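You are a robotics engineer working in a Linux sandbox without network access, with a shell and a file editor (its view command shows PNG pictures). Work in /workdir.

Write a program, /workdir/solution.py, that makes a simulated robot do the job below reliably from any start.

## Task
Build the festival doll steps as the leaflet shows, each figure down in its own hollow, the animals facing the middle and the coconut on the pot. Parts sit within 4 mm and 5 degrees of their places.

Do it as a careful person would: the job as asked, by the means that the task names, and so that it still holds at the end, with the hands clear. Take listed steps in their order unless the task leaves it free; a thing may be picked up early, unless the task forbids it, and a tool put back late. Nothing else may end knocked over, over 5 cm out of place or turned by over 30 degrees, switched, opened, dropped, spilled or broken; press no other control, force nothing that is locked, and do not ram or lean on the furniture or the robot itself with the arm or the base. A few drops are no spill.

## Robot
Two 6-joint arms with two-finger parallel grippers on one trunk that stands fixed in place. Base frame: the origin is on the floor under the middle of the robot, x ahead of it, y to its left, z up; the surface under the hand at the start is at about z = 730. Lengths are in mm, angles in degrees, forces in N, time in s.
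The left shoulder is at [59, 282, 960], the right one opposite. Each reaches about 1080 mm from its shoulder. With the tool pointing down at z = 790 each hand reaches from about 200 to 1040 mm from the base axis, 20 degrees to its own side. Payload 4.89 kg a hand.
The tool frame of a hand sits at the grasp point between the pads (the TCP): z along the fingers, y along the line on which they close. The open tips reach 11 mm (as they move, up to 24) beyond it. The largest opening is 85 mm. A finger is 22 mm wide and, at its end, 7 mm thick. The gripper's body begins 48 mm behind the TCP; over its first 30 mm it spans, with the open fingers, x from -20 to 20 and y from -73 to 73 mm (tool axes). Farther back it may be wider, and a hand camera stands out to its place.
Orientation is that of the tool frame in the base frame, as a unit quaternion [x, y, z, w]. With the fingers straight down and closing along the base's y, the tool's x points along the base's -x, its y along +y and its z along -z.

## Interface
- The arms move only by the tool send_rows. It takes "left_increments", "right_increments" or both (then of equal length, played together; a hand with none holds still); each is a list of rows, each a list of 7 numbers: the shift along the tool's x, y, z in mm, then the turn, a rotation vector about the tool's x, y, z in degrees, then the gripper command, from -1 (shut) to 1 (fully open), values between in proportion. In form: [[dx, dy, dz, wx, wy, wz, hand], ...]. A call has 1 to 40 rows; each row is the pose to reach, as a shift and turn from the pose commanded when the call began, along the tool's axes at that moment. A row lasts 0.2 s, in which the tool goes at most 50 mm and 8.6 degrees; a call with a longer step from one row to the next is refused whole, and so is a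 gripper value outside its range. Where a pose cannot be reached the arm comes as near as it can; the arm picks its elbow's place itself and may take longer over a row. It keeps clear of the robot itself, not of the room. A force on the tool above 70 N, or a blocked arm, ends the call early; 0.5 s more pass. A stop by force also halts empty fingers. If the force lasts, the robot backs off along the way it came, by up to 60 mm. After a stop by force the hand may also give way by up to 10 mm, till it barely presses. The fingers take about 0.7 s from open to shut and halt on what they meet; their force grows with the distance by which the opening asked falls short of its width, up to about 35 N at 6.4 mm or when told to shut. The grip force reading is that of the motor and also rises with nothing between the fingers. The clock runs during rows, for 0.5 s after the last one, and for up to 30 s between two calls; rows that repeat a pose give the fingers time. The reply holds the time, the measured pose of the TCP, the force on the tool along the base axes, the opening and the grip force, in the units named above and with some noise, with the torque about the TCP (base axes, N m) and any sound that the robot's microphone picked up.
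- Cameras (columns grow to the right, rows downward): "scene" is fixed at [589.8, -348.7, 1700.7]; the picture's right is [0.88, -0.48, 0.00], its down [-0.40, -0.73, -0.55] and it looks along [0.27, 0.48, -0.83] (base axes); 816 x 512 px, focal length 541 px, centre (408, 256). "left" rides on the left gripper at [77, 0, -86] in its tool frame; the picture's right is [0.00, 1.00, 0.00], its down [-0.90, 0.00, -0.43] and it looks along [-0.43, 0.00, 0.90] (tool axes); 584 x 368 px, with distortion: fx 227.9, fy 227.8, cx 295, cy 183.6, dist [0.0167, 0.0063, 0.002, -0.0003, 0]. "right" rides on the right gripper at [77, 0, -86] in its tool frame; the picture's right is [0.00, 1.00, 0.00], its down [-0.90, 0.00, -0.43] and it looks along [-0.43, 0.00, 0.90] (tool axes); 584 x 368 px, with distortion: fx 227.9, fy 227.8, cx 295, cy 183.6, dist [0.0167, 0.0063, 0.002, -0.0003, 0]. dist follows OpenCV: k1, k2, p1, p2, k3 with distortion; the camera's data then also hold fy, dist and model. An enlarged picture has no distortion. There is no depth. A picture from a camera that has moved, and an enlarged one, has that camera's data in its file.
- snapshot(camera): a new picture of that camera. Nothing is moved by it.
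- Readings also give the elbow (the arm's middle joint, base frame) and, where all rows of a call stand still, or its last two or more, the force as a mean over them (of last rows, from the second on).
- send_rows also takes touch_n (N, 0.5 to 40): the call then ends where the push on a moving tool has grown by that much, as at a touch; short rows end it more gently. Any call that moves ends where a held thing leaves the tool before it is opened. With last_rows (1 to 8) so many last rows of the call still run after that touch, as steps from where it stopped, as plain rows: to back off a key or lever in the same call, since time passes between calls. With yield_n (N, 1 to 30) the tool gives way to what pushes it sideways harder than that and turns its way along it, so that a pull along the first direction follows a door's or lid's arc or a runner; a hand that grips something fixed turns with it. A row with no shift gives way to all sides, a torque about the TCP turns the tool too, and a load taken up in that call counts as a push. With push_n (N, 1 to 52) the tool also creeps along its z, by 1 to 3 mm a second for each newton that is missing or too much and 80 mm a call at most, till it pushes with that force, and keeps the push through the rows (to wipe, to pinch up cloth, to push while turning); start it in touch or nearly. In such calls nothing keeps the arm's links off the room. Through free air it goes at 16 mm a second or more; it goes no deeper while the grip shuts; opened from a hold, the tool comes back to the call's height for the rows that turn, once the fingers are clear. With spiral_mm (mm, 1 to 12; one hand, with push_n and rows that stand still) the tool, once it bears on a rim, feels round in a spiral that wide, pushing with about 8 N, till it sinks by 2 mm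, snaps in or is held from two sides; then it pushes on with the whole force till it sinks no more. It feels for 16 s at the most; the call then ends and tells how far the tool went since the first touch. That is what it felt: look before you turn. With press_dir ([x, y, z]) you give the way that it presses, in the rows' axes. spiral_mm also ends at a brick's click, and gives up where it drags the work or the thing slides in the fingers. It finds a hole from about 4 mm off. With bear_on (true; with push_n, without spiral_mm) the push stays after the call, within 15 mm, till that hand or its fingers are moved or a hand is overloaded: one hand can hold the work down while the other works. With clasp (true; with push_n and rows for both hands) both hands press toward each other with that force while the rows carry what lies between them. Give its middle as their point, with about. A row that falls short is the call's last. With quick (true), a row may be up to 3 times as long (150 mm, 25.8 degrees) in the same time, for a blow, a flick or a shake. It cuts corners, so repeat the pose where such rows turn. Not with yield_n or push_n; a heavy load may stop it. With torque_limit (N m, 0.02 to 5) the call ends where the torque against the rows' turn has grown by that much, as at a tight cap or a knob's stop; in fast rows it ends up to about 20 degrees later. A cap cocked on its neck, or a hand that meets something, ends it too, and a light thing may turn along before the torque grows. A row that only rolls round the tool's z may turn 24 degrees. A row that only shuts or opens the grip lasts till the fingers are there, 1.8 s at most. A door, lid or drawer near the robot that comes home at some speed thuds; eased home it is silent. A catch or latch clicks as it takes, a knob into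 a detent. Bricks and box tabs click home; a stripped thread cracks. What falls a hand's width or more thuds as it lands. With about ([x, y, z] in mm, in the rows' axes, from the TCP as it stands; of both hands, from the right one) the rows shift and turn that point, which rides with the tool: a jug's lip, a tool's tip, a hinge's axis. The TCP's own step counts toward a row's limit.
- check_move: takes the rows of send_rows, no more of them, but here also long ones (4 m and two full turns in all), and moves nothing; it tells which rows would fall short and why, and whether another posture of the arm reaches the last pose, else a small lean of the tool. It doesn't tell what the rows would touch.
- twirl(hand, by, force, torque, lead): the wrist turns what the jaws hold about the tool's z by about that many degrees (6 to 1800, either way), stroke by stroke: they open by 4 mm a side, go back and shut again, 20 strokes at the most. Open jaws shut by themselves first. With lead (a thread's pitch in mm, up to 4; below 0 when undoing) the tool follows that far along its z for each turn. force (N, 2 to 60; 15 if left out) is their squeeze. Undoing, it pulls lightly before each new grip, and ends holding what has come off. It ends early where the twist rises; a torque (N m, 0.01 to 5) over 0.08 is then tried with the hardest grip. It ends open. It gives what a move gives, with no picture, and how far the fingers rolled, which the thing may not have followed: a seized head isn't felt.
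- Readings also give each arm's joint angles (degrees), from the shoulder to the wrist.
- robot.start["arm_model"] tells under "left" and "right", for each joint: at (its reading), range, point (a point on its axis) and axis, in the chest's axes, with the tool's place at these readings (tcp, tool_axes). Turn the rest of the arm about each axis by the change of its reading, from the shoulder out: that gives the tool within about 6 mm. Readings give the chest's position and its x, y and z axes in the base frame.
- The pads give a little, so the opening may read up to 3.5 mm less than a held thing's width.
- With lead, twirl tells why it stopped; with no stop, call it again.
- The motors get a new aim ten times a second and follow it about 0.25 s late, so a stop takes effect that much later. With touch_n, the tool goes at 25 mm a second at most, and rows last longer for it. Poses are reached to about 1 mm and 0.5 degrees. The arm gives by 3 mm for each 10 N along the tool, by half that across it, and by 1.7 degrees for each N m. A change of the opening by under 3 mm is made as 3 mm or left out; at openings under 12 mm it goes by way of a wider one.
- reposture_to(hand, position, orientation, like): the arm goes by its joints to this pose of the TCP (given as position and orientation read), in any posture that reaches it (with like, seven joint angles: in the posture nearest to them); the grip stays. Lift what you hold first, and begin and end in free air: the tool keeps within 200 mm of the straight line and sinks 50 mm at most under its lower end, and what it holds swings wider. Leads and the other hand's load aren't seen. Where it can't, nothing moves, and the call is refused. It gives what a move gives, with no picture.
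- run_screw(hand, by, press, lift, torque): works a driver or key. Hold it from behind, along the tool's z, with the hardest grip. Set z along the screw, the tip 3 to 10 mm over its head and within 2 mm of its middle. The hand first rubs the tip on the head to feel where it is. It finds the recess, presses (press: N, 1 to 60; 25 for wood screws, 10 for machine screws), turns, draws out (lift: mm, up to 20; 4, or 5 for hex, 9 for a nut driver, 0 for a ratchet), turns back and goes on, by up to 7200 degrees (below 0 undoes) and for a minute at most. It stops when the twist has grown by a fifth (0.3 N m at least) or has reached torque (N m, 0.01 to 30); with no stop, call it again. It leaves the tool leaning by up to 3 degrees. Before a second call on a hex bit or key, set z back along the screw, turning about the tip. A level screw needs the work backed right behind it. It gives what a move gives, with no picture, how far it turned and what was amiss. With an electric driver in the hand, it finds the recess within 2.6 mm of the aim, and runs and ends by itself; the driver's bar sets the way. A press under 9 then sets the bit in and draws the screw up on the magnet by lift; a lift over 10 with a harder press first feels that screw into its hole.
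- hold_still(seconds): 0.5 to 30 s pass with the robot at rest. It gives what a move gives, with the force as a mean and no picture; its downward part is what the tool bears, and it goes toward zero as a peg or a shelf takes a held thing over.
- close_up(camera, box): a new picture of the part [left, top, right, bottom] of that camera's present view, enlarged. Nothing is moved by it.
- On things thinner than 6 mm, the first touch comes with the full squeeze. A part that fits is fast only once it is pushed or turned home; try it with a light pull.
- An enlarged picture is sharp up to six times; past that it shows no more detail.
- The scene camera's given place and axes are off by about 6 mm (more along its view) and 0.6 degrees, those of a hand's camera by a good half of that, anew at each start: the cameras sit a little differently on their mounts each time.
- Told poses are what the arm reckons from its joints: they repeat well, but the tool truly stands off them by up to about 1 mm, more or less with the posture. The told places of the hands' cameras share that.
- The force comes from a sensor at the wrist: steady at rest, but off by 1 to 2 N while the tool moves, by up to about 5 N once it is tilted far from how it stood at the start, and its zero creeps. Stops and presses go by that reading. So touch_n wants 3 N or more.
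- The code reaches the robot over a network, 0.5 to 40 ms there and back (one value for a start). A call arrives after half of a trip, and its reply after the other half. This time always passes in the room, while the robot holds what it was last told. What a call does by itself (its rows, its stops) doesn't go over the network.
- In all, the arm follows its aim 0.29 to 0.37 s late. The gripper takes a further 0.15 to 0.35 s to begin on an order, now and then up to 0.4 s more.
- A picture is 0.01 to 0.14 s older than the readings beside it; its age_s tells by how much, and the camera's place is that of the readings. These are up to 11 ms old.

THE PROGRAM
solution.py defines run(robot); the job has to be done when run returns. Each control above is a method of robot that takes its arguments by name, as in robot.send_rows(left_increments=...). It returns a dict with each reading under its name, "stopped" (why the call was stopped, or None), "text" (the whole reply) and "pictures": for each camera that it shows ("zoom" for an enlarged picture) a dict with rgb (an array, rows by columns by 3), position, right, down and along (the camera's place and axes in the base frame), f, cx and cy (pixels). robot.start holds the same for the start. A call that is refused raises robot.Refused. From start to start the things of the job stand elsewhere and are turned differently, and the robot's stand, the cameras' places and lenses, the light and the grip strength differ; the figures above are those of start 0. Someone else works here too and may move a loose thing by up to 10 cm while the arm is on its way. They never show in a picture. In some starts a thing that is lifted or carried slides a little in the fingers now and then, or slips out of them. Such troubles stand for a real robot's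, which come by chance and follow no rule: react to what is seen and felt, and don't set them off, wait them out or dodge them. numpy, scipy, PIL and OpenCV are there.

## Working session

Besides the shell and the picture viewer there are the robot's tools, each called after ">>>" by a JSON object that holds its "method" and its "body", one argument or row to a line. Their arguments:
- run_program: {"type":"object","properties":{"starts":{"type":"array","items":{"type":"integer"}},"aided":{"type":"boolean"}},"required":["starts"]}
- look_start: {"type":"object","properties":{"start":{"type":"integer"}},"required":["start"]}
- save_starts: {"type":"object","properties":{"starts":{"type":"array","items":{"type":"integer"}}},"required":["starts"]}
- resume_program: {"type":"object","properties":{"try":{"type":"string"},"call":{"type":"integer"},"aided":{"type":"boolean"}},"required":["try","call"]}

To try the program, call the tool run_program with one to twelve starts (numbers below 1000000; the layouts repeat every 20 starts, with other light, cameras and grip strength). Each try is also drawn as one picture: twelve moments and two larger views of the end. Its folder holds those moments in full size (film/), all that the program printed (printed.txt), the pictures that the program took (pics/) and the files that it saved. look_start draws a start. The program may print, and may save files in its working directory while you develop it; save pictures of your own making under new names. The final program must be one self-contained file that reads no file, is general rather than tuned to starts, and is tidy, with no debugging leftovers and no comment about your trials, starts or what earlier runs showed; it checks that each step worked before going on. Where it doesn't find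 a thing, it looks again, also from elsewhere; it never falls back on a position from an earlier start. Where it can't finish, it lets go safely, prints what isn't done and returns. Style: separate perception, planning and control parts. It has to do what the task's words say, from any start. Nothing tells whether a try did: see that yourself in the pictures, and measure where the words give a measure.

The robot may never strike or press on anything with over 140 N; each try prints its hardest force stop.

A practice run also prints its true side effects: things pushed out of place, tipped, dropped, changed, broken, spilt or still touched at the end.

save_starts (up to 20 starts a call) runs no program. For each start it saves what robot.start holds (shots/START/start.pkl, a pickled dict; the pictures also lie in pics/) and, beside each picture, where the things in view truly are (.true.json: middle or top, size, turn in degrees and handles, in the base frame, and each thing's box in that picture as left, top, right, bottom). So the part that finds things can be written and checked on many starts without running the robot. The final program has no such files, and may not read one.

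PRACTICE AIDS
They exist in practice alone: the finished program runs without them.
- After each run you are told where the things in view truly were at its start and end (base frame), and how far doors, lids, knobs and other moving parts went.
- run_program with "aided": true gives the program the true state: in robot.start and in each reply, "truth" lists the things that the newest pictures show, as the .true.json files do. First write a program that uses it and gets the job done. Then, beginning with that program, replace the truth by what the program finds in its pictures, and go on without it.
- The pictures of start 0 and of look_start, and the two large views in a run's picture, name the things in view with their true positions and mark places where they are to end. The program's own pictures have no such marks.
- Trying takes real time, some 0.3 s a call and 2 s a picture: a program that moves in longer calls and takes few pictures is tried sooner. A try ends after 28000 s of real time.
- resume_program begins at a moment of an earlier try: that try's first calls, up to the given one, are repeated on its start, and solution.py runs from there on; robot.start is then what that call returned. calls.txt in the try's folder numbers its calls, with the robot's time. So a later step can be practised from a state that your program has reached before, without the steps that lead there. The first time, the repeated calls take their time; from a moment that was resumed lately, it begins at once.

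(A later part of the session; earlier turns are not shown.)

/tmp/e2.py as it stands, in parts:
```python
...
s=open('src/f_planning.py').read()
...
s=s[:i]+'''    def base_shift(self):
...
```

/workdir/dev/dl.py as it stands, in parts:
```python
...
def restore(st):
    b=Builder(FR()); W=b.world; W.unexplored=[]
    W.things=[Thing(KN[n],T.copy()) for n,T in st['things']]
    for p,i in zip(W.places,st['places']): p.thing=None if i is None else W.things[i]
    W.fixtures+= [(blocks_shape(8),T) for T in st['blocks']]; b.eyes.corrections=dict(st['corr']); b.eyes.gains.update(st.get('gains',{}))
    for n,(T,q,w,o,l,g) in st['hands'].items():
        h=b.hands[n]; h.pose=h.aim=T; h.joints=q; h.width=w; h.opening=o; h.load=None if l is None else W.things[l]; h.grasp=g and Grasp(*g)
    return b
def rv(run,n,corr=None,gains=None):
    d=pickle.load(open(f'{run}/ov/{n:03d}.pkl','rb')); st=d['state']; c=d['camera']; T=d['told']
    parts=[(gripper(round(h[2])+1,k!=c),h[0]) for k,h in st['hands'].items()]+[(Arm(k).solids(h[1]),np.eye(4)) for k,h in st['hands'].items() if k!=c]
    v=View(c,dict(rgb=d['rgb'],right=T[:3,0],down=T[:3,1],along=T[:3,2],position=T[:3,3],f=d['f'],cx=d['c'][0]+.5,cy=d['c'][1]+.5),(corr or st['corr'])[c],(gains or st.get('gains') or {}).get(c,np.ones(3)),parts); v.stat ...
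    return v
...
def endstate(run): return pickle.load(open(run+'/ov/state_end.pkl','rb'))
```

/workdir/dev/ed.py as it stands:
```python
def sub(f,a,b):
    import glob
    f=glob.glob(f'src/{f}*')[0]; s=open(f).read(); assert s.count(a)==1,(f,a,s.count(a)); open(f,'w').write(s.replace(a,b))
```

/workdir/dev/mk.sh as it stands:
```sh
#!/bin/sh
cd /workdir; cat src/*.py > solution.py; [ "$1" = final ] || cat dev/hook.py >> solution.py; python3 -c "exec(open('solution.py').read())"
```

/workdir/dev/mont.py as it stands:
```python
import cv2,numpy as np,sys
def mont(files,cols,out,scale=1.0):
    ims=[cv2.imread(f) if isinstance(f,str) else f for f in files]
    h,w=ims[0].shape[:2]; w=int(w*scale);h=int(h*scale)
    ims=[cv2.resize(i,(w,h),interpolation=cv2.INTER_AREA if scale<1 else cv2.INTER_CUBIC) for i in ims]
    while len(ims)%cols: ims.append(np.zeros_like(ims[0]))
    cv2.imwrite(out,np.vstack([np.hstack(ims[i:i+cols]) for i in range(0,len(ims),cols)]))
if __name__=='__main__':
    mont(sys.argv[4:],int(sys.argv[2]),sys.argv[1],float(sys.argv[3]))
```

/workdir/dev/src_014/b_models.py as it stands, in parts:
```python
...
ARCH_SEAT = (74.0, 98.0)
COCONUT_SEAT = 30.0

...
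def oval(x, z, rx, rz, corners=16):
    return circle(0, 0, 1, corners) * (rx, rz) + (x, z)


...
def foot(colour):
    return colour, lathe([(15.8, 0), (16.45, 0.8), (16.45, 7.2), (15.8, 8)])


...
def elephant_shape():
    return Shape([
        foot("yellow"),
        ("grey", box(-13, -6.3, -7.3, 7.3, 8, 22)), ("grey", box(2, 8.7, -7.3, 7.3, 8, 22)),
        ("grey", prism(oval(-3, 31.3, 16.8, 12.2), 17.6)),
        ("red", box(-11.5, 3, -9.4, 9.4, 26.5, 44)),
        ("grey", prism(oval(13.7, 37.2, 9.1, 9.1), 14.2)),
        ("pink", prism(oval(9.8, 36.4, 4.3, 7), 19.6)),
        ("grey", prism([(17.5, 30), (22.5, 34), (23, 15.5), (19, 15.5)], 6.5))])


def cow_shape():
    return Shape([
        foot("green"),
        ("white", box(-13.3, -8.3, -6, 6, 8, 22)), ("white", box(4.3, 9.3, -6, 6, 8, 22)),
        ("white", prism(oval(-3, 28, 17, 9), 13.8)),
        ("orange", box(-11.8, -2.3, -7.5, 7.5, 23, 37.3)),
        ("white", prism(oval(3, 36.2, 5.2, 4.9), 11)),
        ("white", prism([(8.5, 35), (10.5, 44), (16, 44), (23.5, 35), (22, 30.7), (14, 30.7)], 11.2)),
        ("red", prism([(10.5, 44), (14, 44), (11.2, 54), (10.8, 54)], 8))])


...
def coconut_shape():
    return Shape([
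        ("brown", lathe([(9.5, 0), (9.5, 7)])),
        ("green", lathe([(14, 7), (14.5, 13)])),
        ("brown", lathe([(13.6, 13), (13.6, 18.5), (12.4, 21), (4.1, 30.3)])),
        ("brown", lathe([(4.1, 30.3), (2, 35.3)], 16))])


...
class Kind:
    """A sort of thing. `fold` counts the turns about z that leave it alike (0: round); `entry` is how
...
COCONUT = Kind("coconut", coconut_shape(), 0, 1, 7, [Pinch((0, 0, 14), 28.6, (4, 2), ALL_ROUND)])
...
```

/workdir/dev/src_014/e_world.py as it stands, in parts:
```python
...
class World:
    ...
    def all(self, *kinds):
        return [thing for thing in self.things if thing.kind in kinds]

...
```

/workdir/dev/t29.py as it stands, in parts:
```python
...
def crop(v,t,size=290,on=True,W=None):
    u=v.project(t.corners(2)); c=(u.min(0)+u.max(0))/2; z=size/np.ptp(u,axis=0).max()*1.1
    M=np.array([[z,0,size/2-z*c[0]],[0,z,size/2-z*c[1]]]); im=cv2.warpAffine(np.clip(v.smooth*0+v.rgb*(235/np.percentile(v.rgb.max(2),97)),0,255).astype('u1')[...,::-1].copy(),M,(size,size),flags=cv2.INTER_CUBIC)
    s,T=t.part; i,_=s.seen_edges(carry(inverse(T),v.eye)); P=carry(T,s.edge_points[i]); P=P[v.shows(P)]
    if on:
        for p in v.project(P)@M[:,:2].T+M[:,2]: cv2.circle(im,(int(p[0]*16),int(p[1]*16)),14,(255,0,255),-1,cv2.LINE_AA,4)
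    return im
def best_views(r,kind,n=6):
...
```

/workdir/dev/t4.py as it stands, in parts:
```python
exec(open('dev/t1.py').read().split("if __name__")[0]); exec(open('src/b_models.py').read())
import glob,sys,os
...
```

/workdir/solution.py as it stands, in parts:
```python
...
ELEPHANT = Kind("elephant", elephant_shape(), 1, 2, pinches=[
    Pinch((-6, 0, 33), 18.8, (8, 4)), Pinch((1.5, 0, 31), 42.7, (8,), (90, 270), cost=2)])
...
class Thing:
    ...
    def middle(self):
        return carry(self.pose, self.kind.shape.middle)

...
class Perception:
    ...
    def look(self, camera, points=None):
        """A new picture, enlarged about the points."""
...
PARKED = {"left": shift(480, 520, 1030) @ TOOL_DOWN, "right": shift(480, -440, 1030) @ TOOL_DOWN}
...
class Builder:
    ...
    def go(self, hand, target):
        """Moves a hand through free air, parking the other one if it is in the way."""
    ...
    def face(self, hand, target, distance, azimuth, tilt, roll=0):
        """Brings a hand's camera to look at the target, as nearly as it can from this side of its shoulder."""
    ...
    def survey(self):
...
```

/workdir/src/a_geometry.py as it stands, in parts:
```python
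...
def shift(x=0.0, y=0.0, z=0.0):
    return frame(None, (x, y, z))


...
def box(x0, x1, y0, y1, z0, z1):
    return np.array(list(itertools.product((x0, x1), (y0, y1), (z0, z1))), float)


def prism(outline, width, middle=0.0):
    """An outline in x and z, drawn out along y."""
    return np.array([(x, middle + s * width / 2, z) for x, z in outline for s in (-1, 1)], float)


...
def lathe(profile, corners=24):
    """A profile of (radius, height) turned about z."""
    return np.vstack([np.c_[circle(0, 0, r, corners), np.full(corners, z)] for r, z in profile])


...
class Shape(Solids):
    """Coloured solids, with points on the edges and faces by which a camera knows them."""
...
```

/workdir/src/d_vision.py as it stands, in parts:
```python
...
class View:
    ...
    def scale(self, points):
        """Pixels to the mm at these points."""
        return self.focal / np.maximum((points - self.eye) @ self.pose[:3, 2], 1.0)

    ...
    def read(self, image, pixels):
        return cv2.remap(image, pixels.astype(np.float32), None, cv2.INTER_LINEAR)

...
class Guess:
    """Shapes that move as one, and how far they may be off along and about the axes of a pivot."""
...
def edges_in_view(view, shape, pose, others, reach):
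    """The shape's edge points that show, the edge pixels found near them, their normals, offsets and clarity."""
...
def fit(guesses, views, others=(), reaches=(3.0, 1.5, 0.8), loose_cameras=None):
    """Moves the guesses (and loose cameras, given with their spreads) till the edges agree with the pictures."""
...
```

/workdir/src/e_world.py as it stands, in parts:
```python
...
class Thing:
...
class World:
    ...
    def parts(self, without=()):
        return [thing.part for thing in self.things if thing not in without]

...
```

View /workdir/view/a.png

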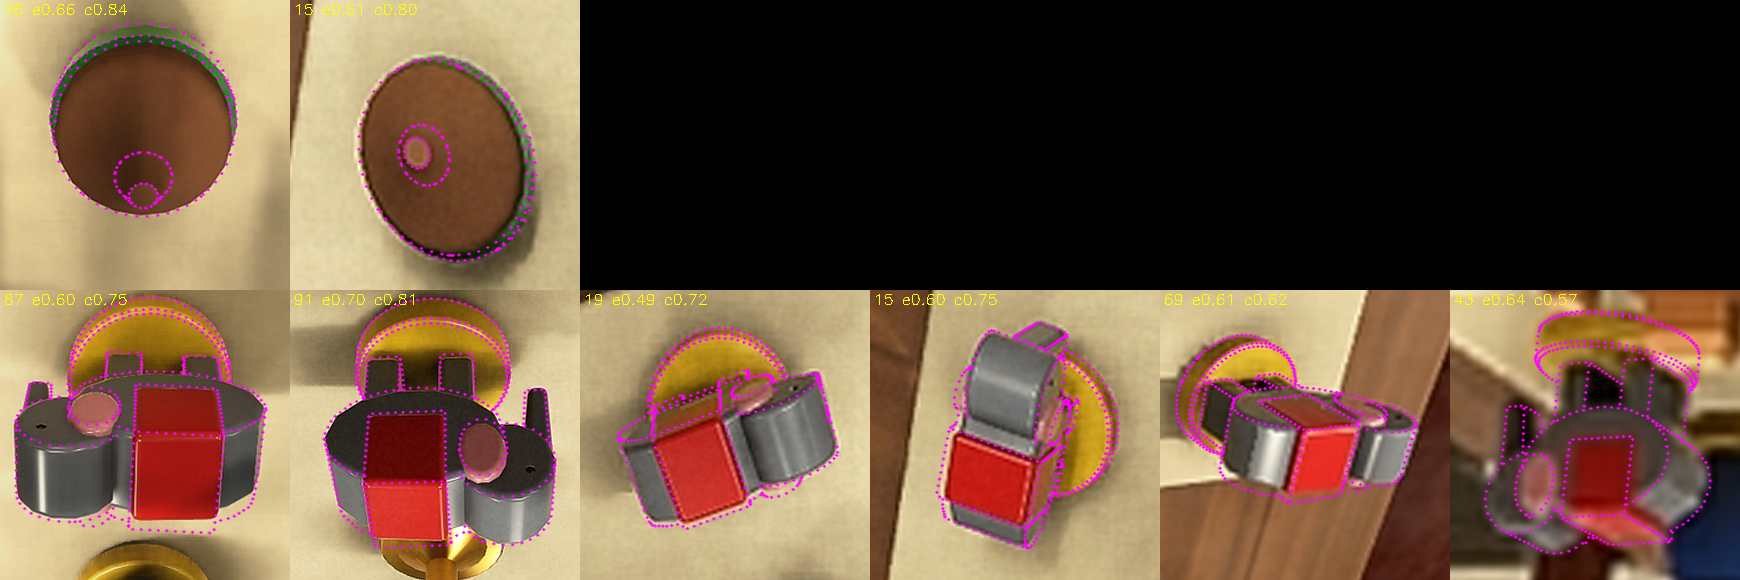

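```bash
cd /workdir && sed -n 300,312p runs/014_start13/log.txt | cut -c1-220; cat > dev/t30.py <<'E'
exec(open('dev/t29.py').read().split("if __name__")[0])
r='runs/014_start13'; row=[];row2=[]
for k in (78,81,82,86,90,94,98):
    v=rv(r,k); b=restore(rv(r,k+1).state if k>81 else v.state); t=b.world.all(COCONUT)[0]
    t2=Thing(COCONUT,t.pose); 
    class T: 
        part=t.part
        def corners(s,m): return t.corners(10)
    row.append(crop(v,T(),280,False)); row2.append(crop(v,T(),280,True))
cv2.imwrite('view/a.png',np.vstack([np.hstack(row),np.hstack(row2)]))
E
python3 dev/t30.py
```

```text
 452.0 c200   slide left False {'touch_n': 4} err [0.3 -0.6 14.7 -0.0 0.1 -0.1] F [0.4, 0.0, 0.7] w26.0
 453.7 c201   slide left True {'rest': 2} err [0.3 0.0 -0.6 -0.0 0.1 -0.1] F [0.7, 0.2, -1.0] w26.0
 453.7 c202   look 81 left f384
 453.7 c202   measure [1, 1] 0.56 0.46 held [7.0 -0.6 -6.8 -0.6 -0.3 0.1] seat [0.1 -0.1 0.0 0.0 -0.0 0.0] off [-1.8 0.3 11.7 -0.6 -0.2 0.0]
 457.5 c203   slide left True {'touch_n': 4} err [0.2 0.4 0.1 -0.1 0.1 0.0] F [0.7, 0.2, 1.0] w26.0
 460.9 c205   slide left True {'rest': 1} err [0.0 -0.1 -0.2 -0.1 0.1 0.0] F [0.3, 0.6, -0.7] w31.5
 460.9 c206   look 82 left f513
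 460.9 c206   seated coconut True 0.57 seat [0.1 0.2 -0.1 -0.0 -0.2 0.0] off [-0.3 0.2 -2.4 -0.1 0.5 -0.2] 
 460.9 c206 ==== FILL tower cpu145
 460.9 c206  reach left tower (873 -24 785 t11 a5) w 21
 466.2 c207   travel left 3 (863 -24 834 t11 a5) e36 err0.8
 466.2 c208   look 83 left f714
 466.2 c208   locate tower True 0.62 [-1.0 1.1 -0.5 -0.3 -0.1 0.1] (875.2 -22.2 738.5 y3.4 l0.6) true[ 0.1  0.3 -1. ]y-87.0
```

View /workdir/view/a.png

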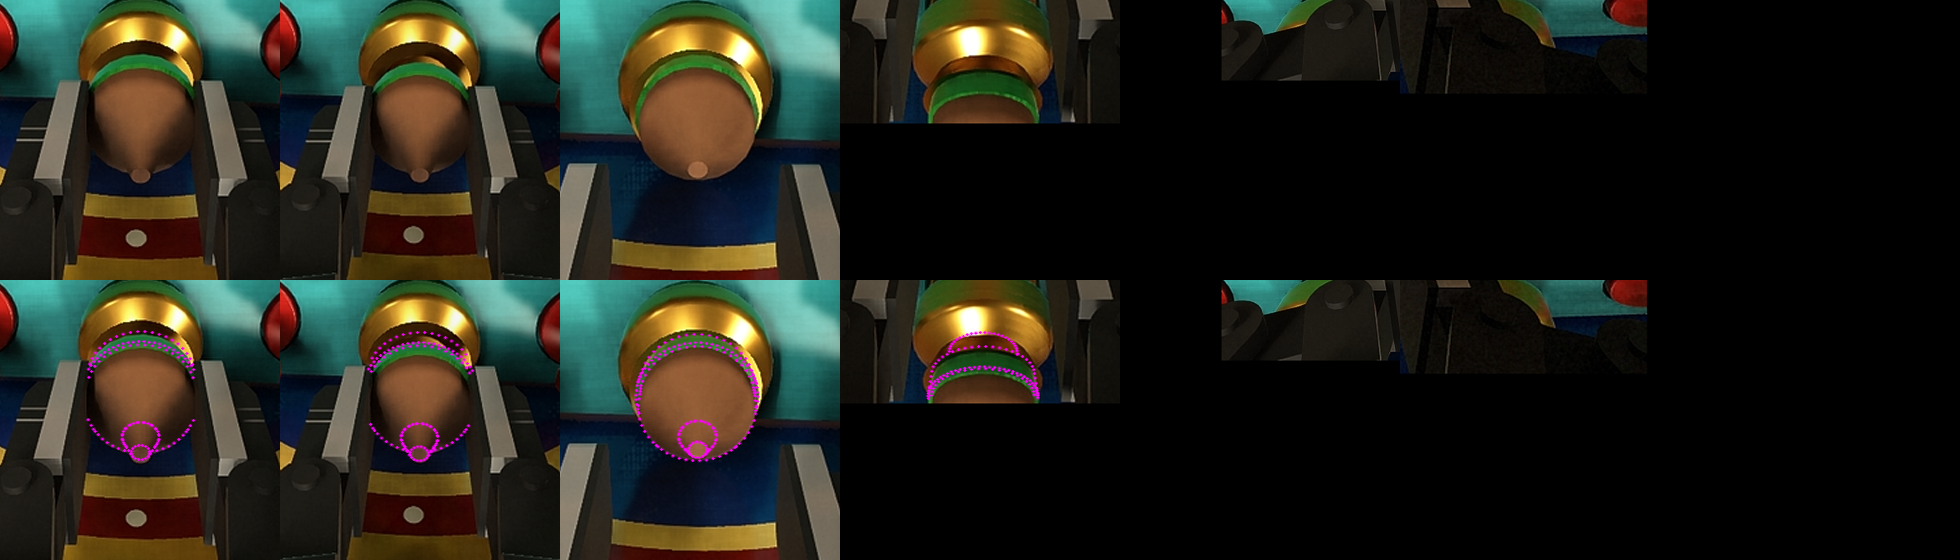

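```bash
cd /workdir && dev/mk.sh && cat >> solution.py <<'E'
def _build(s):
    s.survey(); W=s.world; h=s.hands['right']
    s.go(s.hands['left'],PARKED['left'])
    for kind,sts in ((COCONUT,((170,0,45,0),(170,30,60,180),(170,60,75,180),(170,40,40,180))),(ELEPHANT,((170,0,60,180),(170,-20,75,180),(160,0,10,90),(170,20,45,0)))):
        t=min(W.all(kind),key=lambda t:t.middle[0])
        for st in sts:
            if s.face(h,t.middle,*st): s.eyes.look('right',t.corners(10))
    s.eyes.look('right')
Builder.build=_build
E
```

```text
(no output)
```

>>> {"method": "run_program", "body": {
  "starts": [13],
  "aided": true
}}

```text
start 13: the program ran to its end; ended at 140 s after 59 calls; force stops 0; side effects: none; picture: runs/015_start13/film.png
truly, at the start (base frame, mm): grooved stand base middle [833.0, 224.0, 739.0], turned -94.0 degrees; stepped side middle [901.0, 520.0, 805.0], turned -89.0 degrees; stepped side middle [940.0, 521.0, 805.0], turned -89.0 degrees; patterned apron middle [862.0, 519.0, 752.0], turned -89.0 degrees; painted arch middle [968.0, -77.0, 795.0], turned -87.0 degrees; stand tread middle [664.0, 514.0, 743.0], turned -89.0 degrees; stand tread middle [738.0, 516.0, 743.0], turned -89.0 degrees; stand tread middle [812.0, 517.0, 743.0], turned -89.0 degrees; toy parrot middle [876.0, -82.0, 764.0], turned 3.0 degrees; toy pot middle [707.0, -152.0, 756.0], turned -87.0 degrees; toy parrot middle [779.0, 33.0, 764.0], turned 3.0 degrees; toy elephant middle [793.0, -207.0, 761.0], turned -177.0 degrees; toy tower middle [875.0, -22.0, 767.0], turned -87.0 degrees; toy elephant middle [695.0, 28.0, 761.0], turned -177.0 degrees; toy cow middle [790.0, -87.0, 765.0], turned 3.0 degrees; toy drum middle [700.0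, -32.0, 761.0], turned -87.0 degrees
truly, at the end (base frame, mm): grooved stand base middle [833.0, 224.0, 739.0], turned -94.0 degrees; stepped side middle [901.0, 520.0, 805.0], turned -89.0 degrees; stepped side middle [940.0, 521.0, 805.0], turned -89.0 degrees; patterned apron middle [862.0, 519.0, 752.0], turned -89.0 degrees; painted arch middle [968.0, -77.0, 795.0], turned -87.0 degrees; stand tread middle [664.0, 514.0, 743.0], turned -89.0 degrees; stand tread middle [738.0, 516.0, 743.0], turned -89.0 degrees; stand tread middle [812.0, 517.0, 743.0], turned -89.0 degrees; toy parrot middle [876.0, -82.0, 764.0], turned 3.0 degrees; toy pot middle [707.0, -152.0, 756.0], turned -87.0 degrees; toy parrot middle [779.0, 33.0, 764.0], turned 3.0 degrees; toy elephant middle [793.0, -207.0, 761.0], turned -177.0 degrees; toy tower middle [875.0, -22.0, 767.0], turned -87.0 degrees; toy elephant middle [695.0, 28.0, 761.0], turned -177.0 degrees; toy cow middle [790.0, -87.0, 765.0], turned 3.0 degrees; toy drum middle [700.0, -32.0, 761.0], turned -87.0 degrees
Not done: left side, right side, arch, apron, low tread, middle tread, top tread, pot, left parrot, right parrot, coconut, tower, left elephant, right elephant, drum, left cow, right cow, basket, left lamp, right lamp
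sim 140 cpu 40 wall 349 calls 59 pics 31 MB 301
```

```bash
cd /workdir && grep -v "look\|travel" runs/015_start13/log.txt | cut -c1-150; python3 dev/mont.py view/a.png 4 0.8 runs/015_start13/ov/02[3-9].jpg runs/015_start13/ov/030.jpg
```

```text
   0.0 c0   survey
   2.0 c2    discover base (831.5 222.0 728.1 y-4.6 l0.2) 0.67 true[1.5 2.  1.9]y-94.0
   2.0 c3    discover leaflet (1080.6 506.5 729.7 y8.2 l0.2) 0.70 
  20.2 c11   calib left True [ 0.31  0.4  -1.18 -0.18  0.2  -0.2 ] [1.01 1.   1.05] (833.7 223.7 729.6 y-4.3 l0.2)
  27.3 c14   discover tray of boards (800.3 517.1 728.4 y1.3 l0.1) 0.77 
  33.1 c18   discover tread (664.2 513.9 737.1 y-178.7 l0.2) 0.78 true[-0.2  0.1  0.4]y-89.0
  33.1 c18   discover tread (812.6 517.3 736.8 y-178.7 l0.2) 0.78 true[-0.6 -0.3  0.7]y-89.0
  33.1 c18   discover tread (738.2 515.6 736.9 y-178.7 l0.3) 0.77 true[-0.3  0.4  0.6]y-89.0
  33.1 c18   discover side (903.2 519.5 736.6 y-88.5 l1.1) 0.66 true[-0.9  0.6  1.6]y-89.0
  33.1 c18   discover apron (863.2 518.4 736.2 y1.3 l0.5) 0.56 true[-1.1  0.7  1.3]y-89.0
  33.1 c18   discover side (939.5 519.7 736.5 y-89.2 l0.5) 0.59 true[0.  1.  1.8]y-89.0
  55.6 c26   calib right True [-1.52  2.49 -4.51 -0.51 -0.14  0.14] [0.99 1.   1.04] (833.0 222.8 731.4 y-4.3 l0.2)
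  61.2 c28   discover tray of figures (829.0 -86.1 730.5 y3.1 l0.1) 0.66 
  67.3 c38   discover pot (706.5 -152.6 738.5 y59.3 l0.2) 0.78 true[ 0.4  0.6 -1. ]y-87.0
  67.3 c38   discover lamp (791.8 -148.1 739.1 y-117.9 l0.1) 0.74 
  67.3 c38   discover arch (968.8 -78.2 739.9 y3.1 l0.2) 0.71 true[-0.9  1.  -2.5]y-87.0
  67.3 c38   discover lamp (703.5 -92.4 738.4 y24.4 l0.2) 0.68 
  67.3 c38   discover drum (700.3 -32.2 738.5 y60.2 l0.3) 0.67 true[-0.2  0.2 -0.5]y-87.0
  67.3 c38   discover parrot (879.0 -82.8 739.0 y4.3 l0.7) 0.61 true[-0.9  1.2 -1. ]y3.0
  67.3 c38   discover cow (882.4 -143.1 738.9 y3.6 l0.8) 0.59 
  67.3 c38   discover tower (876.0 -22.4 738.7 y93.5 l0.6) 0.57 true[-0.7  0.6 -1.2]y-87.0
  67.3 c38   discover cow (788.8 -87.7 738.6 y3.3 l0.4) 0.56 true[-0.5  0.8 -0.6]y3.0
  67.3 c38   discover parrot (782.2 33.4 737.6 y5.3 l0.6) 0.55 true[-1.2  0.   0.3]y3.0
  67.3 c38   discover basket (872.5 37.7 738.9 y-26.3 l0.6) 0.53 
  67.3 c38   discover coconut (709.9 -212.8 739.5 y169.0 l0.0) 0.52 
  67.3 c38   discover elephant (696.7 28.6 737.7 y-175.3 l0.4) 0.43 true[-0.1 -0.6  0.2]y-177.0
  67.3 c38   discover elephant (795.2 -208.2 739.1 y-176.3 l0.3) 0.39 true[-0.5  1.3 -1.2]y-177.0
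```

View /workdir/view/a.png

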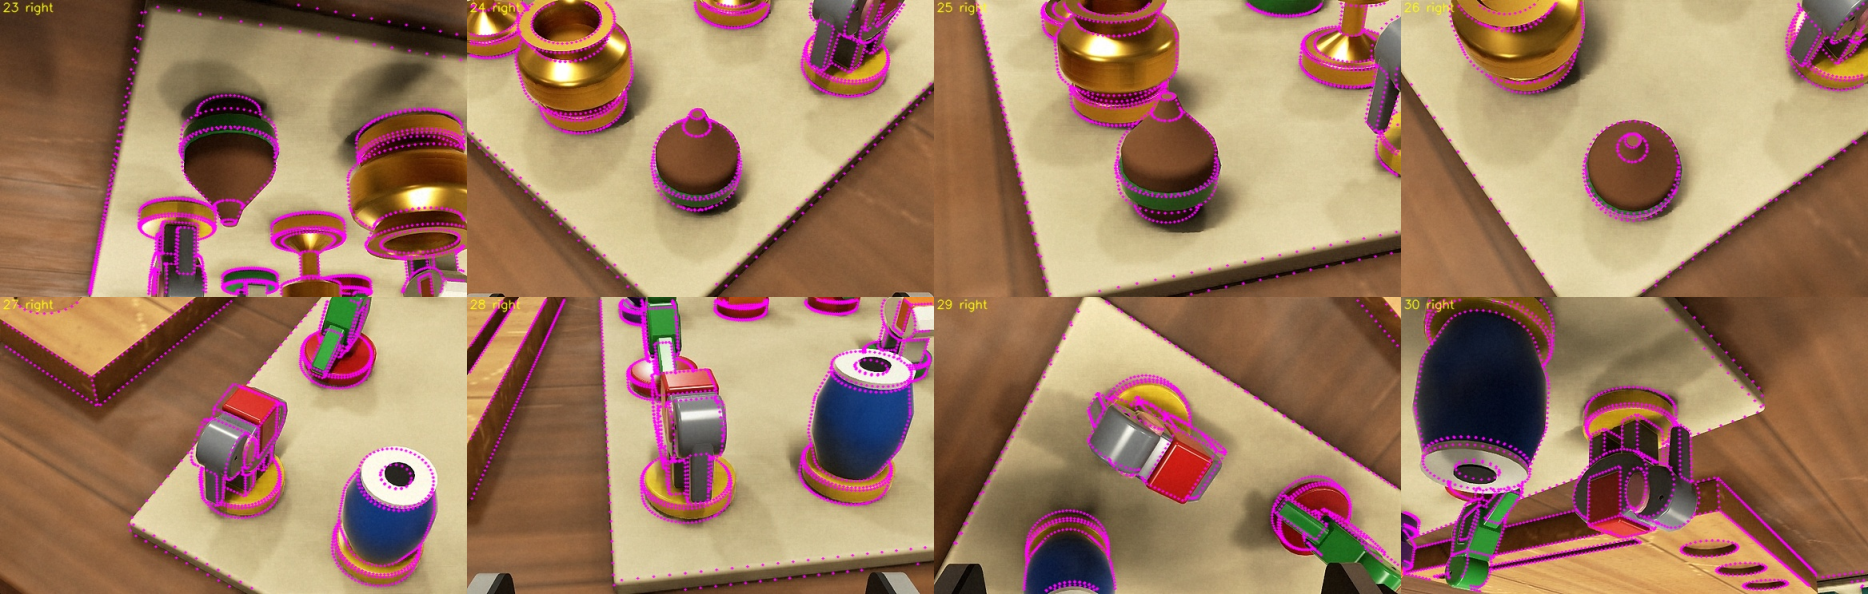

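```bash
cd /workdir && cat > dev/t31.py <<'E'
exec(open('dev/t29.py').read().split("if __name__")[0])
r='runs/015_start13'; b=restore(endstate(r)); rows=[]
for kind,ks in ((COCONUT,(23,24,25,26)),(ELEPHANT,(27,28,29,30))):
    t=min(b.world.all(kind),key=lambda t:t.middle[0]); V=[rv(r,k) for k in ks]
    row=[]
    for v in V:
        g=Guess([t.part],shift(*t.middle),(3,3,.5,.3,.3,8)); fit([g],[v],b.world.parts([t])); u=Thing(kind,g.pose)
        row.append(crop(v,u,460,True))
    rows.append(np.hstack(row))
cv2.imwrite('view/a.png',np.vstack(rows))
E
python3 dev/t31.py
```

```text
(no output)
```

View /workdir/view/a.png

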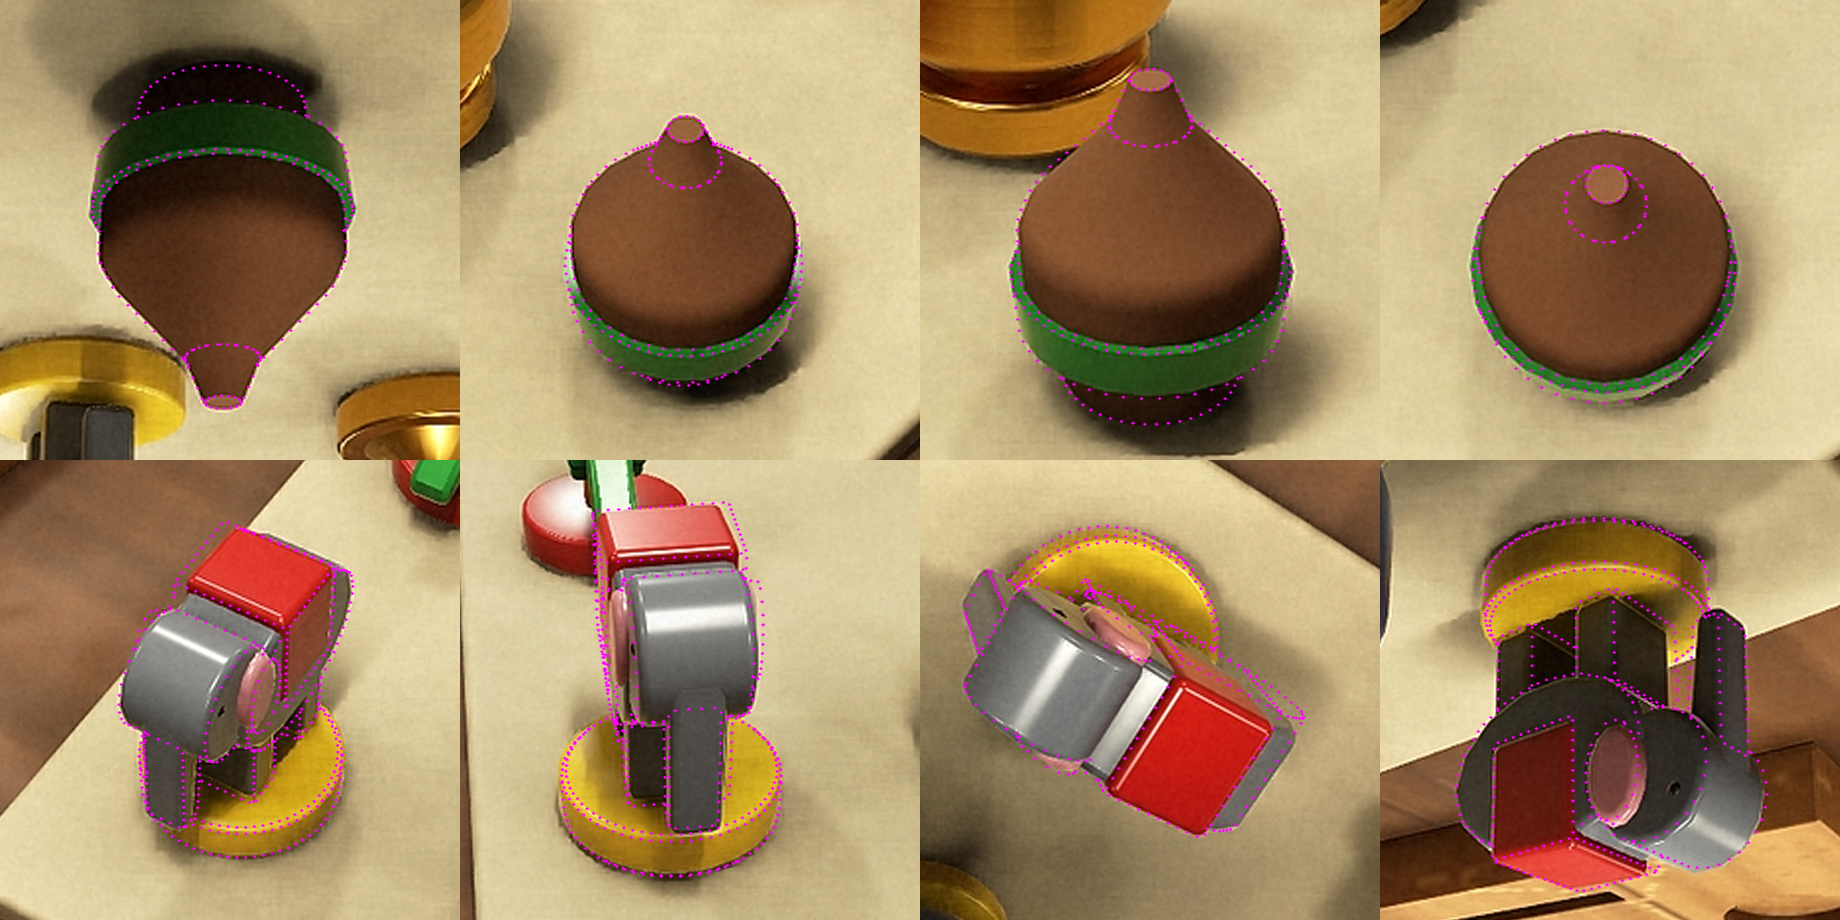

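```bash
cd /workdir && cat > dev/t32.py <<'E'
exec(open('dev/t29.py').read().split("if __name__")[0])
P=dict(bw=16.2,sw=17.0,hw=14.0,ew=17.6,lw=14,tw=6.5,sx0=-11.5,sx1=3,sz0=26.5,sz1=44,bx=-3,bz=31.3,brx=16.8,brz=12.2,hx=13.7,hz=37.2,hr=9.1,ex=9.8,ez=36.4,erx=4.3,erz=7,l0=-13,l1=-6.3,l2=2,l3=8.7,t0=19,t1=23,tz=15.5)
def mk(p):
    g=type('P',(),p)
    return Shape([foot("yellow"),("grey", box(g.l0,g.l1,-g.lw/2,g.lw/2, 8, 22)), ("grey", box(g.l2,g.l3,-g.lw/2,g.lw/2, 8, 22)),
        ("grey", prism(oval(g.bx,g.bz,g.brx,g.brz), g.bw)),("red", box(g.sx0,g.sx1,-g.sw/2,g.sw/2,g.sz0,g.sz1)),
        ("grey", prism(oval(g.hx,g.hz,g.hr,g.hr), g.hw)),("pink", prism(oval(g.ex,g.ez,g.erx,g.erz), g.ew)),
        ("grey", prism([(17.5, 30), (22.5, 34), (g.t1,g.tz), (g.t0,g.tz)], g.tw))])
items=[]
r='runs/015_start13'; b=restore(endstate(r)); t=min(b.world.all(ELEPHANT),key=lambda t:t.middle[0])
for k in (27,28,29,30): items.append([rv(r,k),t.pose])
for sc,d,k,v,t,b in best_views('runs/014_start13',ELEPHANT)[:5]: items.append([v,t.pose])
def score(s,upd=False):
    tot=0
    for it in items:
        v,T=it; g=Guess([(s,T)],T@shift(0,0,20),(3,3,.5,.3,.3,8)); fit([g],[v],(),(2,1,.8) if upd else (1,))
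        if upd: it[1]=g.pose
        p,_,n,o,c=edges_in_view(v,s,g.pose,(),1.0); tot+=np.mean(c*np.exp(-.5*(o/v.scale(p)/.35)**2))
    return tot/len(items)
score(mk(P),True); best=score(mk(P),True); print(best)
for step in (.6,.4,.25):
    for k in P:
        for sg in (1,-1):
            ok=False
            for _ in range(3):
                q=dict(P); q[k]=round(q[k]+sg*step,2)
                if q['sw']<q['bw']+.3 or q['ew']<q['hw']+.5: break
                sc=score(mk(q))
                if sc>best+.001: best=sc; P=q; ok=True
                else: break
            if ok: break
    score(mk(P),True); best=score(mk(P)); print(round(best,3),P,flush=True)
K=Kind('e',mk(P),1); row=[crop(v,Thing(K,T),380) for v,T in items[:8]]
cv2.imwrite('view/a.png',np.vstack([np.hstack(row[:4]),np.hstack(row[4:])]))
E
time python3 dev/t32.py; grep -h "close" runs/014_start13/log.txt | cut -c1-60 | tr '\n' ';'
```

```text
0.6003391323602173
0.645 {'bw': 15.6, 'sw': 16.4, 'hw': 14.0, 'ew': 17.6, 'lw': 12.8, 'tw': 6.5, 'sx0': -11.5, 'sx1': 3, 'sz0': 26.5, 'sz1': 43.4, 'bx': -3, 'bz': 31.3, 'brx': 16.8, 'brz': 12.2, 'hx': 13.7, 'hz': 37.2, 'hr': 9.1, 'ex': 9.8, 'ez': 36.4, 'erx': 4.3, 'erz': 6.4, 'l0': -13, 'l1': -6.3, 'l2': 2, 'l3': 8.7, 't0': 20.2, 't1': 23, 'tz': 14.9}
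0.659 {'bw': 15.2, 'sw': 16.4, 'hw': 13.6, 'ew': 17.6, 'lw': 12.8, 'tw': 6.5, 'sx0': -11.5, 'sx1': 3, 'sz0': 26.5, 'sz1': 43.4, 'bx': -3, 'bz': 30.9, 'brx': 16.8, 'brz': 12.2, 'hx': 13.7, 'hz': 37.2, 'hr': 9.1, 'ex': 9.8, 'ez': 36.4, 'erx': 4.3, 'erz': 6.4, 'l0': -13, 'l1': -6.3, 'l2': 2, 'l3': 8.3, 't0': 20.2, 't1': 23, 'tz': 14.9}
0.667 {'bw': 15.2, 'sw': 16.4, 'hw': 13.6, 'ew': 17.6, 'lw': 12.8, 'tw': 6.5, 'sx0': -11.5, 'sx1': 3, 'sz0': 26.5, 'sz1': 43.4, 'bx': -3, 'bz': 30.9, 'brx': 16.8, 'brz': 12.2, 'hx': 13.95, 'hz': 37.2, 'hr': 9.1, 'ex': 9.8, 'ez': 36.4, 'erx': 4.3, 'erz': 6.4, 'l0': -13, 'l1': -6.55, 'l2': 2, 'l3': 8.3, 't0': 20.2, 't1': 23.25, 'tz': 14.9}
 114.8 c43    close True w31.9/31.6 [0.4, 0.0, -0.2]; 132.9 c51    close True w8.0/8.0 [-1.1, -0.7, 0.4]; 176.7 c73    close True w8.0/8.0 [0.8, -0.3, 0.2]; 206.9 c86    close True w6.7/7.0 [-3.2, 0.2, 2.5]; 237.6 c100   close True w6.7/7.0 [0.6, 0.1, 0.3]; 265.6 c113   close True w31.5/31.6 [0.2, -0.2, 0.6]; 291.8 c127   close True w31.5/31.6 [0.7, -0.8, 0.6]; 317.7 c140   close True w31.5/31.6 [0.5, -0.1, 0.0]; 351.1 c154   close True w39.3/40.0 [0.7, 0.1, 0.2]; 378.4 c166   close True w21.6/21.4 [1.5, -0.4, 1.2]; 405.2 c178   close True w14.1/13.8 [-0.4, 0.6, 0.8]; 431.2 c190   close True w26.9/28.6 [0.8, -0.5, 0.7]; 471.4 c211   close True w20.4/21.0 [0.4, 0.7, 0.5]; 498.7 c223   close True w43.7/42.7 [0.0, 0.4, 0.4]; 524.4 c235   close True w43.3/42.7 [1.4, 0.0, 0.4]; 562.6 c249   close True w31.9/32.0 [0.1, 0.1, 1.4]; 588.6 c261   close True w44.7/44.0 [-0.3, 0.8, 0.4]; 613.5 c273   close True w15.1/15.0 [-2.2, 1.4, 0.3]; 669.6 c286   close True w31.9/32.0 [0.3, -0.2, 1.1]; 703.5 c298   close True w25.6/26.0 [0.1, 0.4, 2.6]; 732.1 c310   close True w25.6/26.0 [0.3, 0.3, 0.6];
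real	0m57.069s
user	1m18.019s
sys	0m1.293s
```

View /workdir/view/a.png

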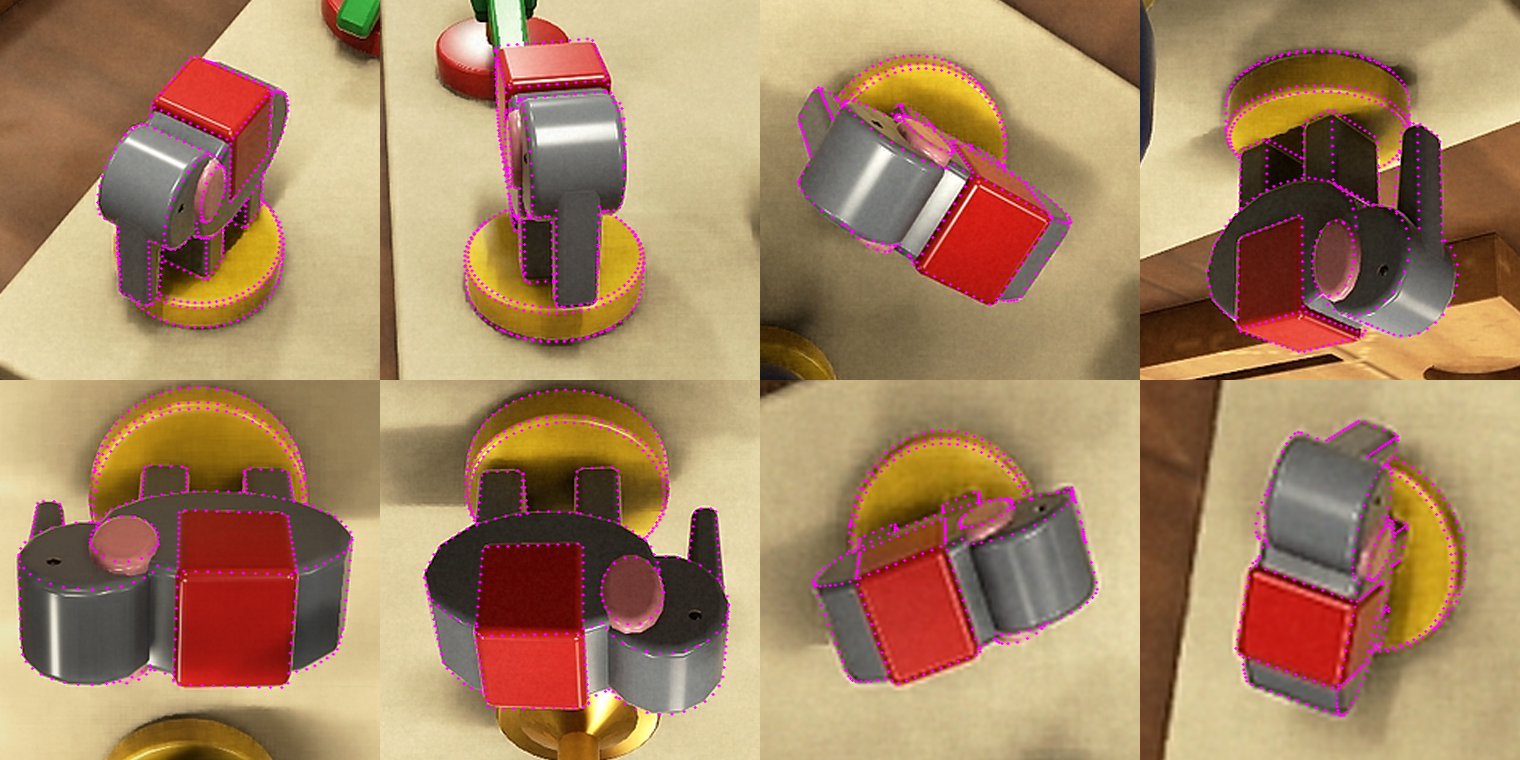

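```bash
cd /workdir && cp -r src dev/src_015 && cat dev/ed.py && python3 - <<'E'
exec(open('dev/ed.py').read())
s=open('src/b_models.py').read()
a=s.index('        ("grey", box(-13, -6.3'); b=s.index('def cow_shape')
s=s[:a]+'''        ("grey", box(-13, -6.5, -6.4, 6.4, 8, 22)), ("grey", box(2, 8.4, -6.4, 6.4, 8, 22)),
        ("grey", prism(oval(-3, 31, 16.8, 12.2), 15.4)),
        ("red", box(-11.5, 3, -8.2, 8.2, 26.5, 43.5)),
        ("grey", prism(oval(13.9, 37.2, 9.1, 9.1), 13.7)),
        ("pink", prism(oval(9.8, 36.4, 4.3, 6.4), 17.6)),
        ("grey", prism([(17.5, 30), (22.5, 34), (23.2, 15), (20.2, 15)], 6.5))])


'''+s[b:]
open('src/b_models.py','w').write(s)
sub('b','''        ("brown", lathe([(13.6, 13), (13.6, 18.5), (12.4, 21), (4.1, 30.3)])),
        ("brown", lathe([(4.1, 30.3), (2, 35.3)], 16))])''','''        ("brown", lathe([(13.5, 12), (13.5, 19), (12.4, 21), (2.3, 32.3)])),
        ("brown", lathe([(5.9, 26), (2, 35.3)], 16))])''')
sub('b','COCONUT_SEAT = 30.0','COCONUT_SEAT = 28.5')
E
cat dev/t23.py; python3 dev/t23.py 2>&1 | tail -22
```

```text
def sub(f,a,b):
    import glob
    f=glob.glob(f'src/{f}*')[0]; s=open(f).read(); assert s.count(a)==1,(f,a,s.count(a)); open(f,'w').write(s.replace(a,b))
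exec(open('dev/t15.py').read().split("if __name__")[0])
for s in range(20):
    o=[]
    for dx in (0,3):
        b=mk(s); W,P=b.world,b.planner; a=W.all(ARCH)[0]; a.pose=shift(dx,0,2*dx/3)@a.pose
        t=time.time(); pull=P.base_shift(); W.move_stand(shift(*pull))
        for pl,th in zip(W.places[:2],W.all(SIDE)): th.pose=W.seat(pl); pl.thing=th
        G=grasps_of(ARCH); o.append(f'pull {np.linalg.norm(pull):.0f} take '+' '.join('%.1f'%(P.take_costs(h,a,G)-[g.cost for g in G]).min() for h in b.hands.values())+' seat '+' '.join('%.1f'%P.seat_costs(h,W.places[2],G,[a]).min() for h in b.hands.values()))
    print(s,W.base.pose[:2,3].round(),a.pose[:2,3].round(),round(heading(a.pose)),' | '.join(o),'%.0fs'%(time.time()-t),flush=True)
0 [804. 232.] [989. -69.] 8 pull 35 take 1.1 inf seat 0.0 inf | pull 35 take 1.8 inf seat 0.0 inf 1s
1 [808. 208.] [964. -83.] 3 pull 0 take inf 4.1 seat 0.5 inf | pull 44 take 3.5 6.7 seat 0.0 1.2 1s
2 [855. 229.] [ 975. -101.] -1 pull 0 take inf 0.5 seat 0.0 inf | pull 0 take inf 0.9 seat 0.0 inf 1s
3 [833. 236.] [953. -93.] -3 pull 25 take inf 0.0 seat 0.1 inf | pull 25 take inf 0.0 seat 0.1 inf 2s
4 [837. 223.] [ 993. -114.] -8 pull 0 take inf 0.0 seat 0.0 inf | pull 0 take inf 0.0 seat 0.0 inf 2s
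5 [794. 228.] [953. -71.] 3 pull 0 take 0.2 0.7 seat 0.0 1.2 | pull 0 take 0.2 1.3 seat 0.0 1.2 3s
6 [819. 222.] [976. -72.] 11 pull 0 take 0.3 inf seat 0.0 4.5 | pull 0 take 0.6 inf seat 0.0 4.5 1s
7 [807. 231.] [ 956. -112.] -3 pull 0 take inf 0.0 seat 0.0 0.4 | pull 0 take inf 0.0 seat 0.0 0.4 2s
8 [824. 218.] [962. -93.] -1 pull 25 take inf 0.0 seat 0.0 0.9 | pull 25 take inf 0.0 seat 0.0 0.9 2s
9 [828. 228.] [959. -70.] 5 pull 35 take 0.7 inf seat 0.2 2.5 | pull 35 take 1.3 inf seat 0.2 2.5 1s
10 [827. 222.] [ 972. -119.] -7 pull 25 take inf 0.0 seat 0.9 0.4 | pull 25 take inf 0.0 seat 0.9 0.4 1s
11 [805. 226.] [971. -84.] 7 pull 0 take 3.0 inf seat 0.0 inf | pull 25 take 0.3 inf seat 0.0 0.5 1s
12 [808. 237.] [966. -86.] 1 pull 0 take 6.8 0.8 seat 0.0 0.4 | pull 0 take inf 1.5 seat 0.0 0.4 2s
13 [818. 225.] [971. -77.] 3 pull 15 take 3.8 inf seat 0.0 0.4 | pull 15 take 4.6 inf seat 0.0 0.4 1s
14 [840. 220.] [949. -78.] -2 pull 0 take inf 0.0 seat 0.1 inf | pull 0 take inf 0.0 seat 0.1 inf 2s
15 [825. 218.] [ 954. -107.] -4 pull 15 take inf 0.0 seat 0.2 0.5 | pull 15 take inf 0.0 seat 0.2 0.5 2s
16 [816. 224.] [993. -68.] 7 pull 0 take 5.4 inf seat 0.0 1.8 | pull 0 take 6.1 inf seat 0.0 1.8 2s
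17 [840. 220.] [955. -96.] -5 pull 0 take inf 0.0 seat 0.1 inf | pull 0 take inf 0.0 seat 0.1 inf 2s
18 [832. 209.] [ 961. -109.] -3 pull 0 take inf 0.0 seat 0.0 inf | pull 0 take inf 0.0 seat 0.0 inf 2s
19 [831. 233.] [968. -69.] 1 pull 0 take inf 1.2 seat 0.0 inf | pull 0 take inf 2.0 seat 0.0 inf 2s
```

```bash
cd /workdir && grep -h -B3 -A3 "left the tool\|slipped" runs/014_start5/log.txt runs/014_start17/log.txt | cut -c1-200 | head -30; sed -n 44,46p runs/014_start5/calls.txt | cut -c1-400; grep -h "FILL\|sim" runs/014_start13/log.txt | awk '{printf "%s %s|", $1,$NF}'
```

```text
 116.0 c43    close True w7.9/8.0 [-0.2, 0.1, 0.0]
 117.2 c44   slide left True  err [-0.1 0.2 0.2 0.0 0.0 0.3] F [0.2, -0.1, -1.1] w7.9
 117.2 c44   put
 119.3 c45    STOPPED stopped in row 5 (left hand): the held thing left the tool; the commanded pose is now the measured one
 119.3 c45    TROUBLE put the side slipped out of the fingers
 119.3 c45   find_strays
 122.7 c46    travel left 2 (820 468 1022 t5 a2) e64 err1.5
 122.7 c47    look 25 left f426
--
 305.7 c134   close True w31.5/31.6 [-0.1, -0.2, 0.1]
 307.0 c135  slide left True  err [-0.5 -0.0 0.0 -0.1 -0.2 -0.0] F [-0.1, -0.3, -1.0] w31.5
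 307.0 c135  put
 311.4 c136   STOPPED stopped in row 13 (left hand): the held thing left the tool; the commanded pose is now the measured one
 311.4 c136   TROUBLE put the tread slipped out of the fingers
 311.4 c136  find_strays
 313.6 c137   travel left 2 (814 264 1031 t5 a-11) e60 err0.8
 313.6 c138   look 57 left f390
44 117.2 s send_rows
45 119.3 s send_rows
46 122.7 s send_rows
121.7 cpu75|165.2 cpu84|195.9 cpu90|224.3 cpu96|255.5 cpu102|282.5 cpu107|307.7 cpu112|333.9 cpu118|365.7 cpu125|395.1 cpu132|419.9 cpu136|460.9 cpu145|486.9 cpu152|513.8 cpu157|544.1 cpu163|575.7 cpu170|602.7 cpu175|643.2 cpu193|690.2 cpu213|719.2 cpu221|
```

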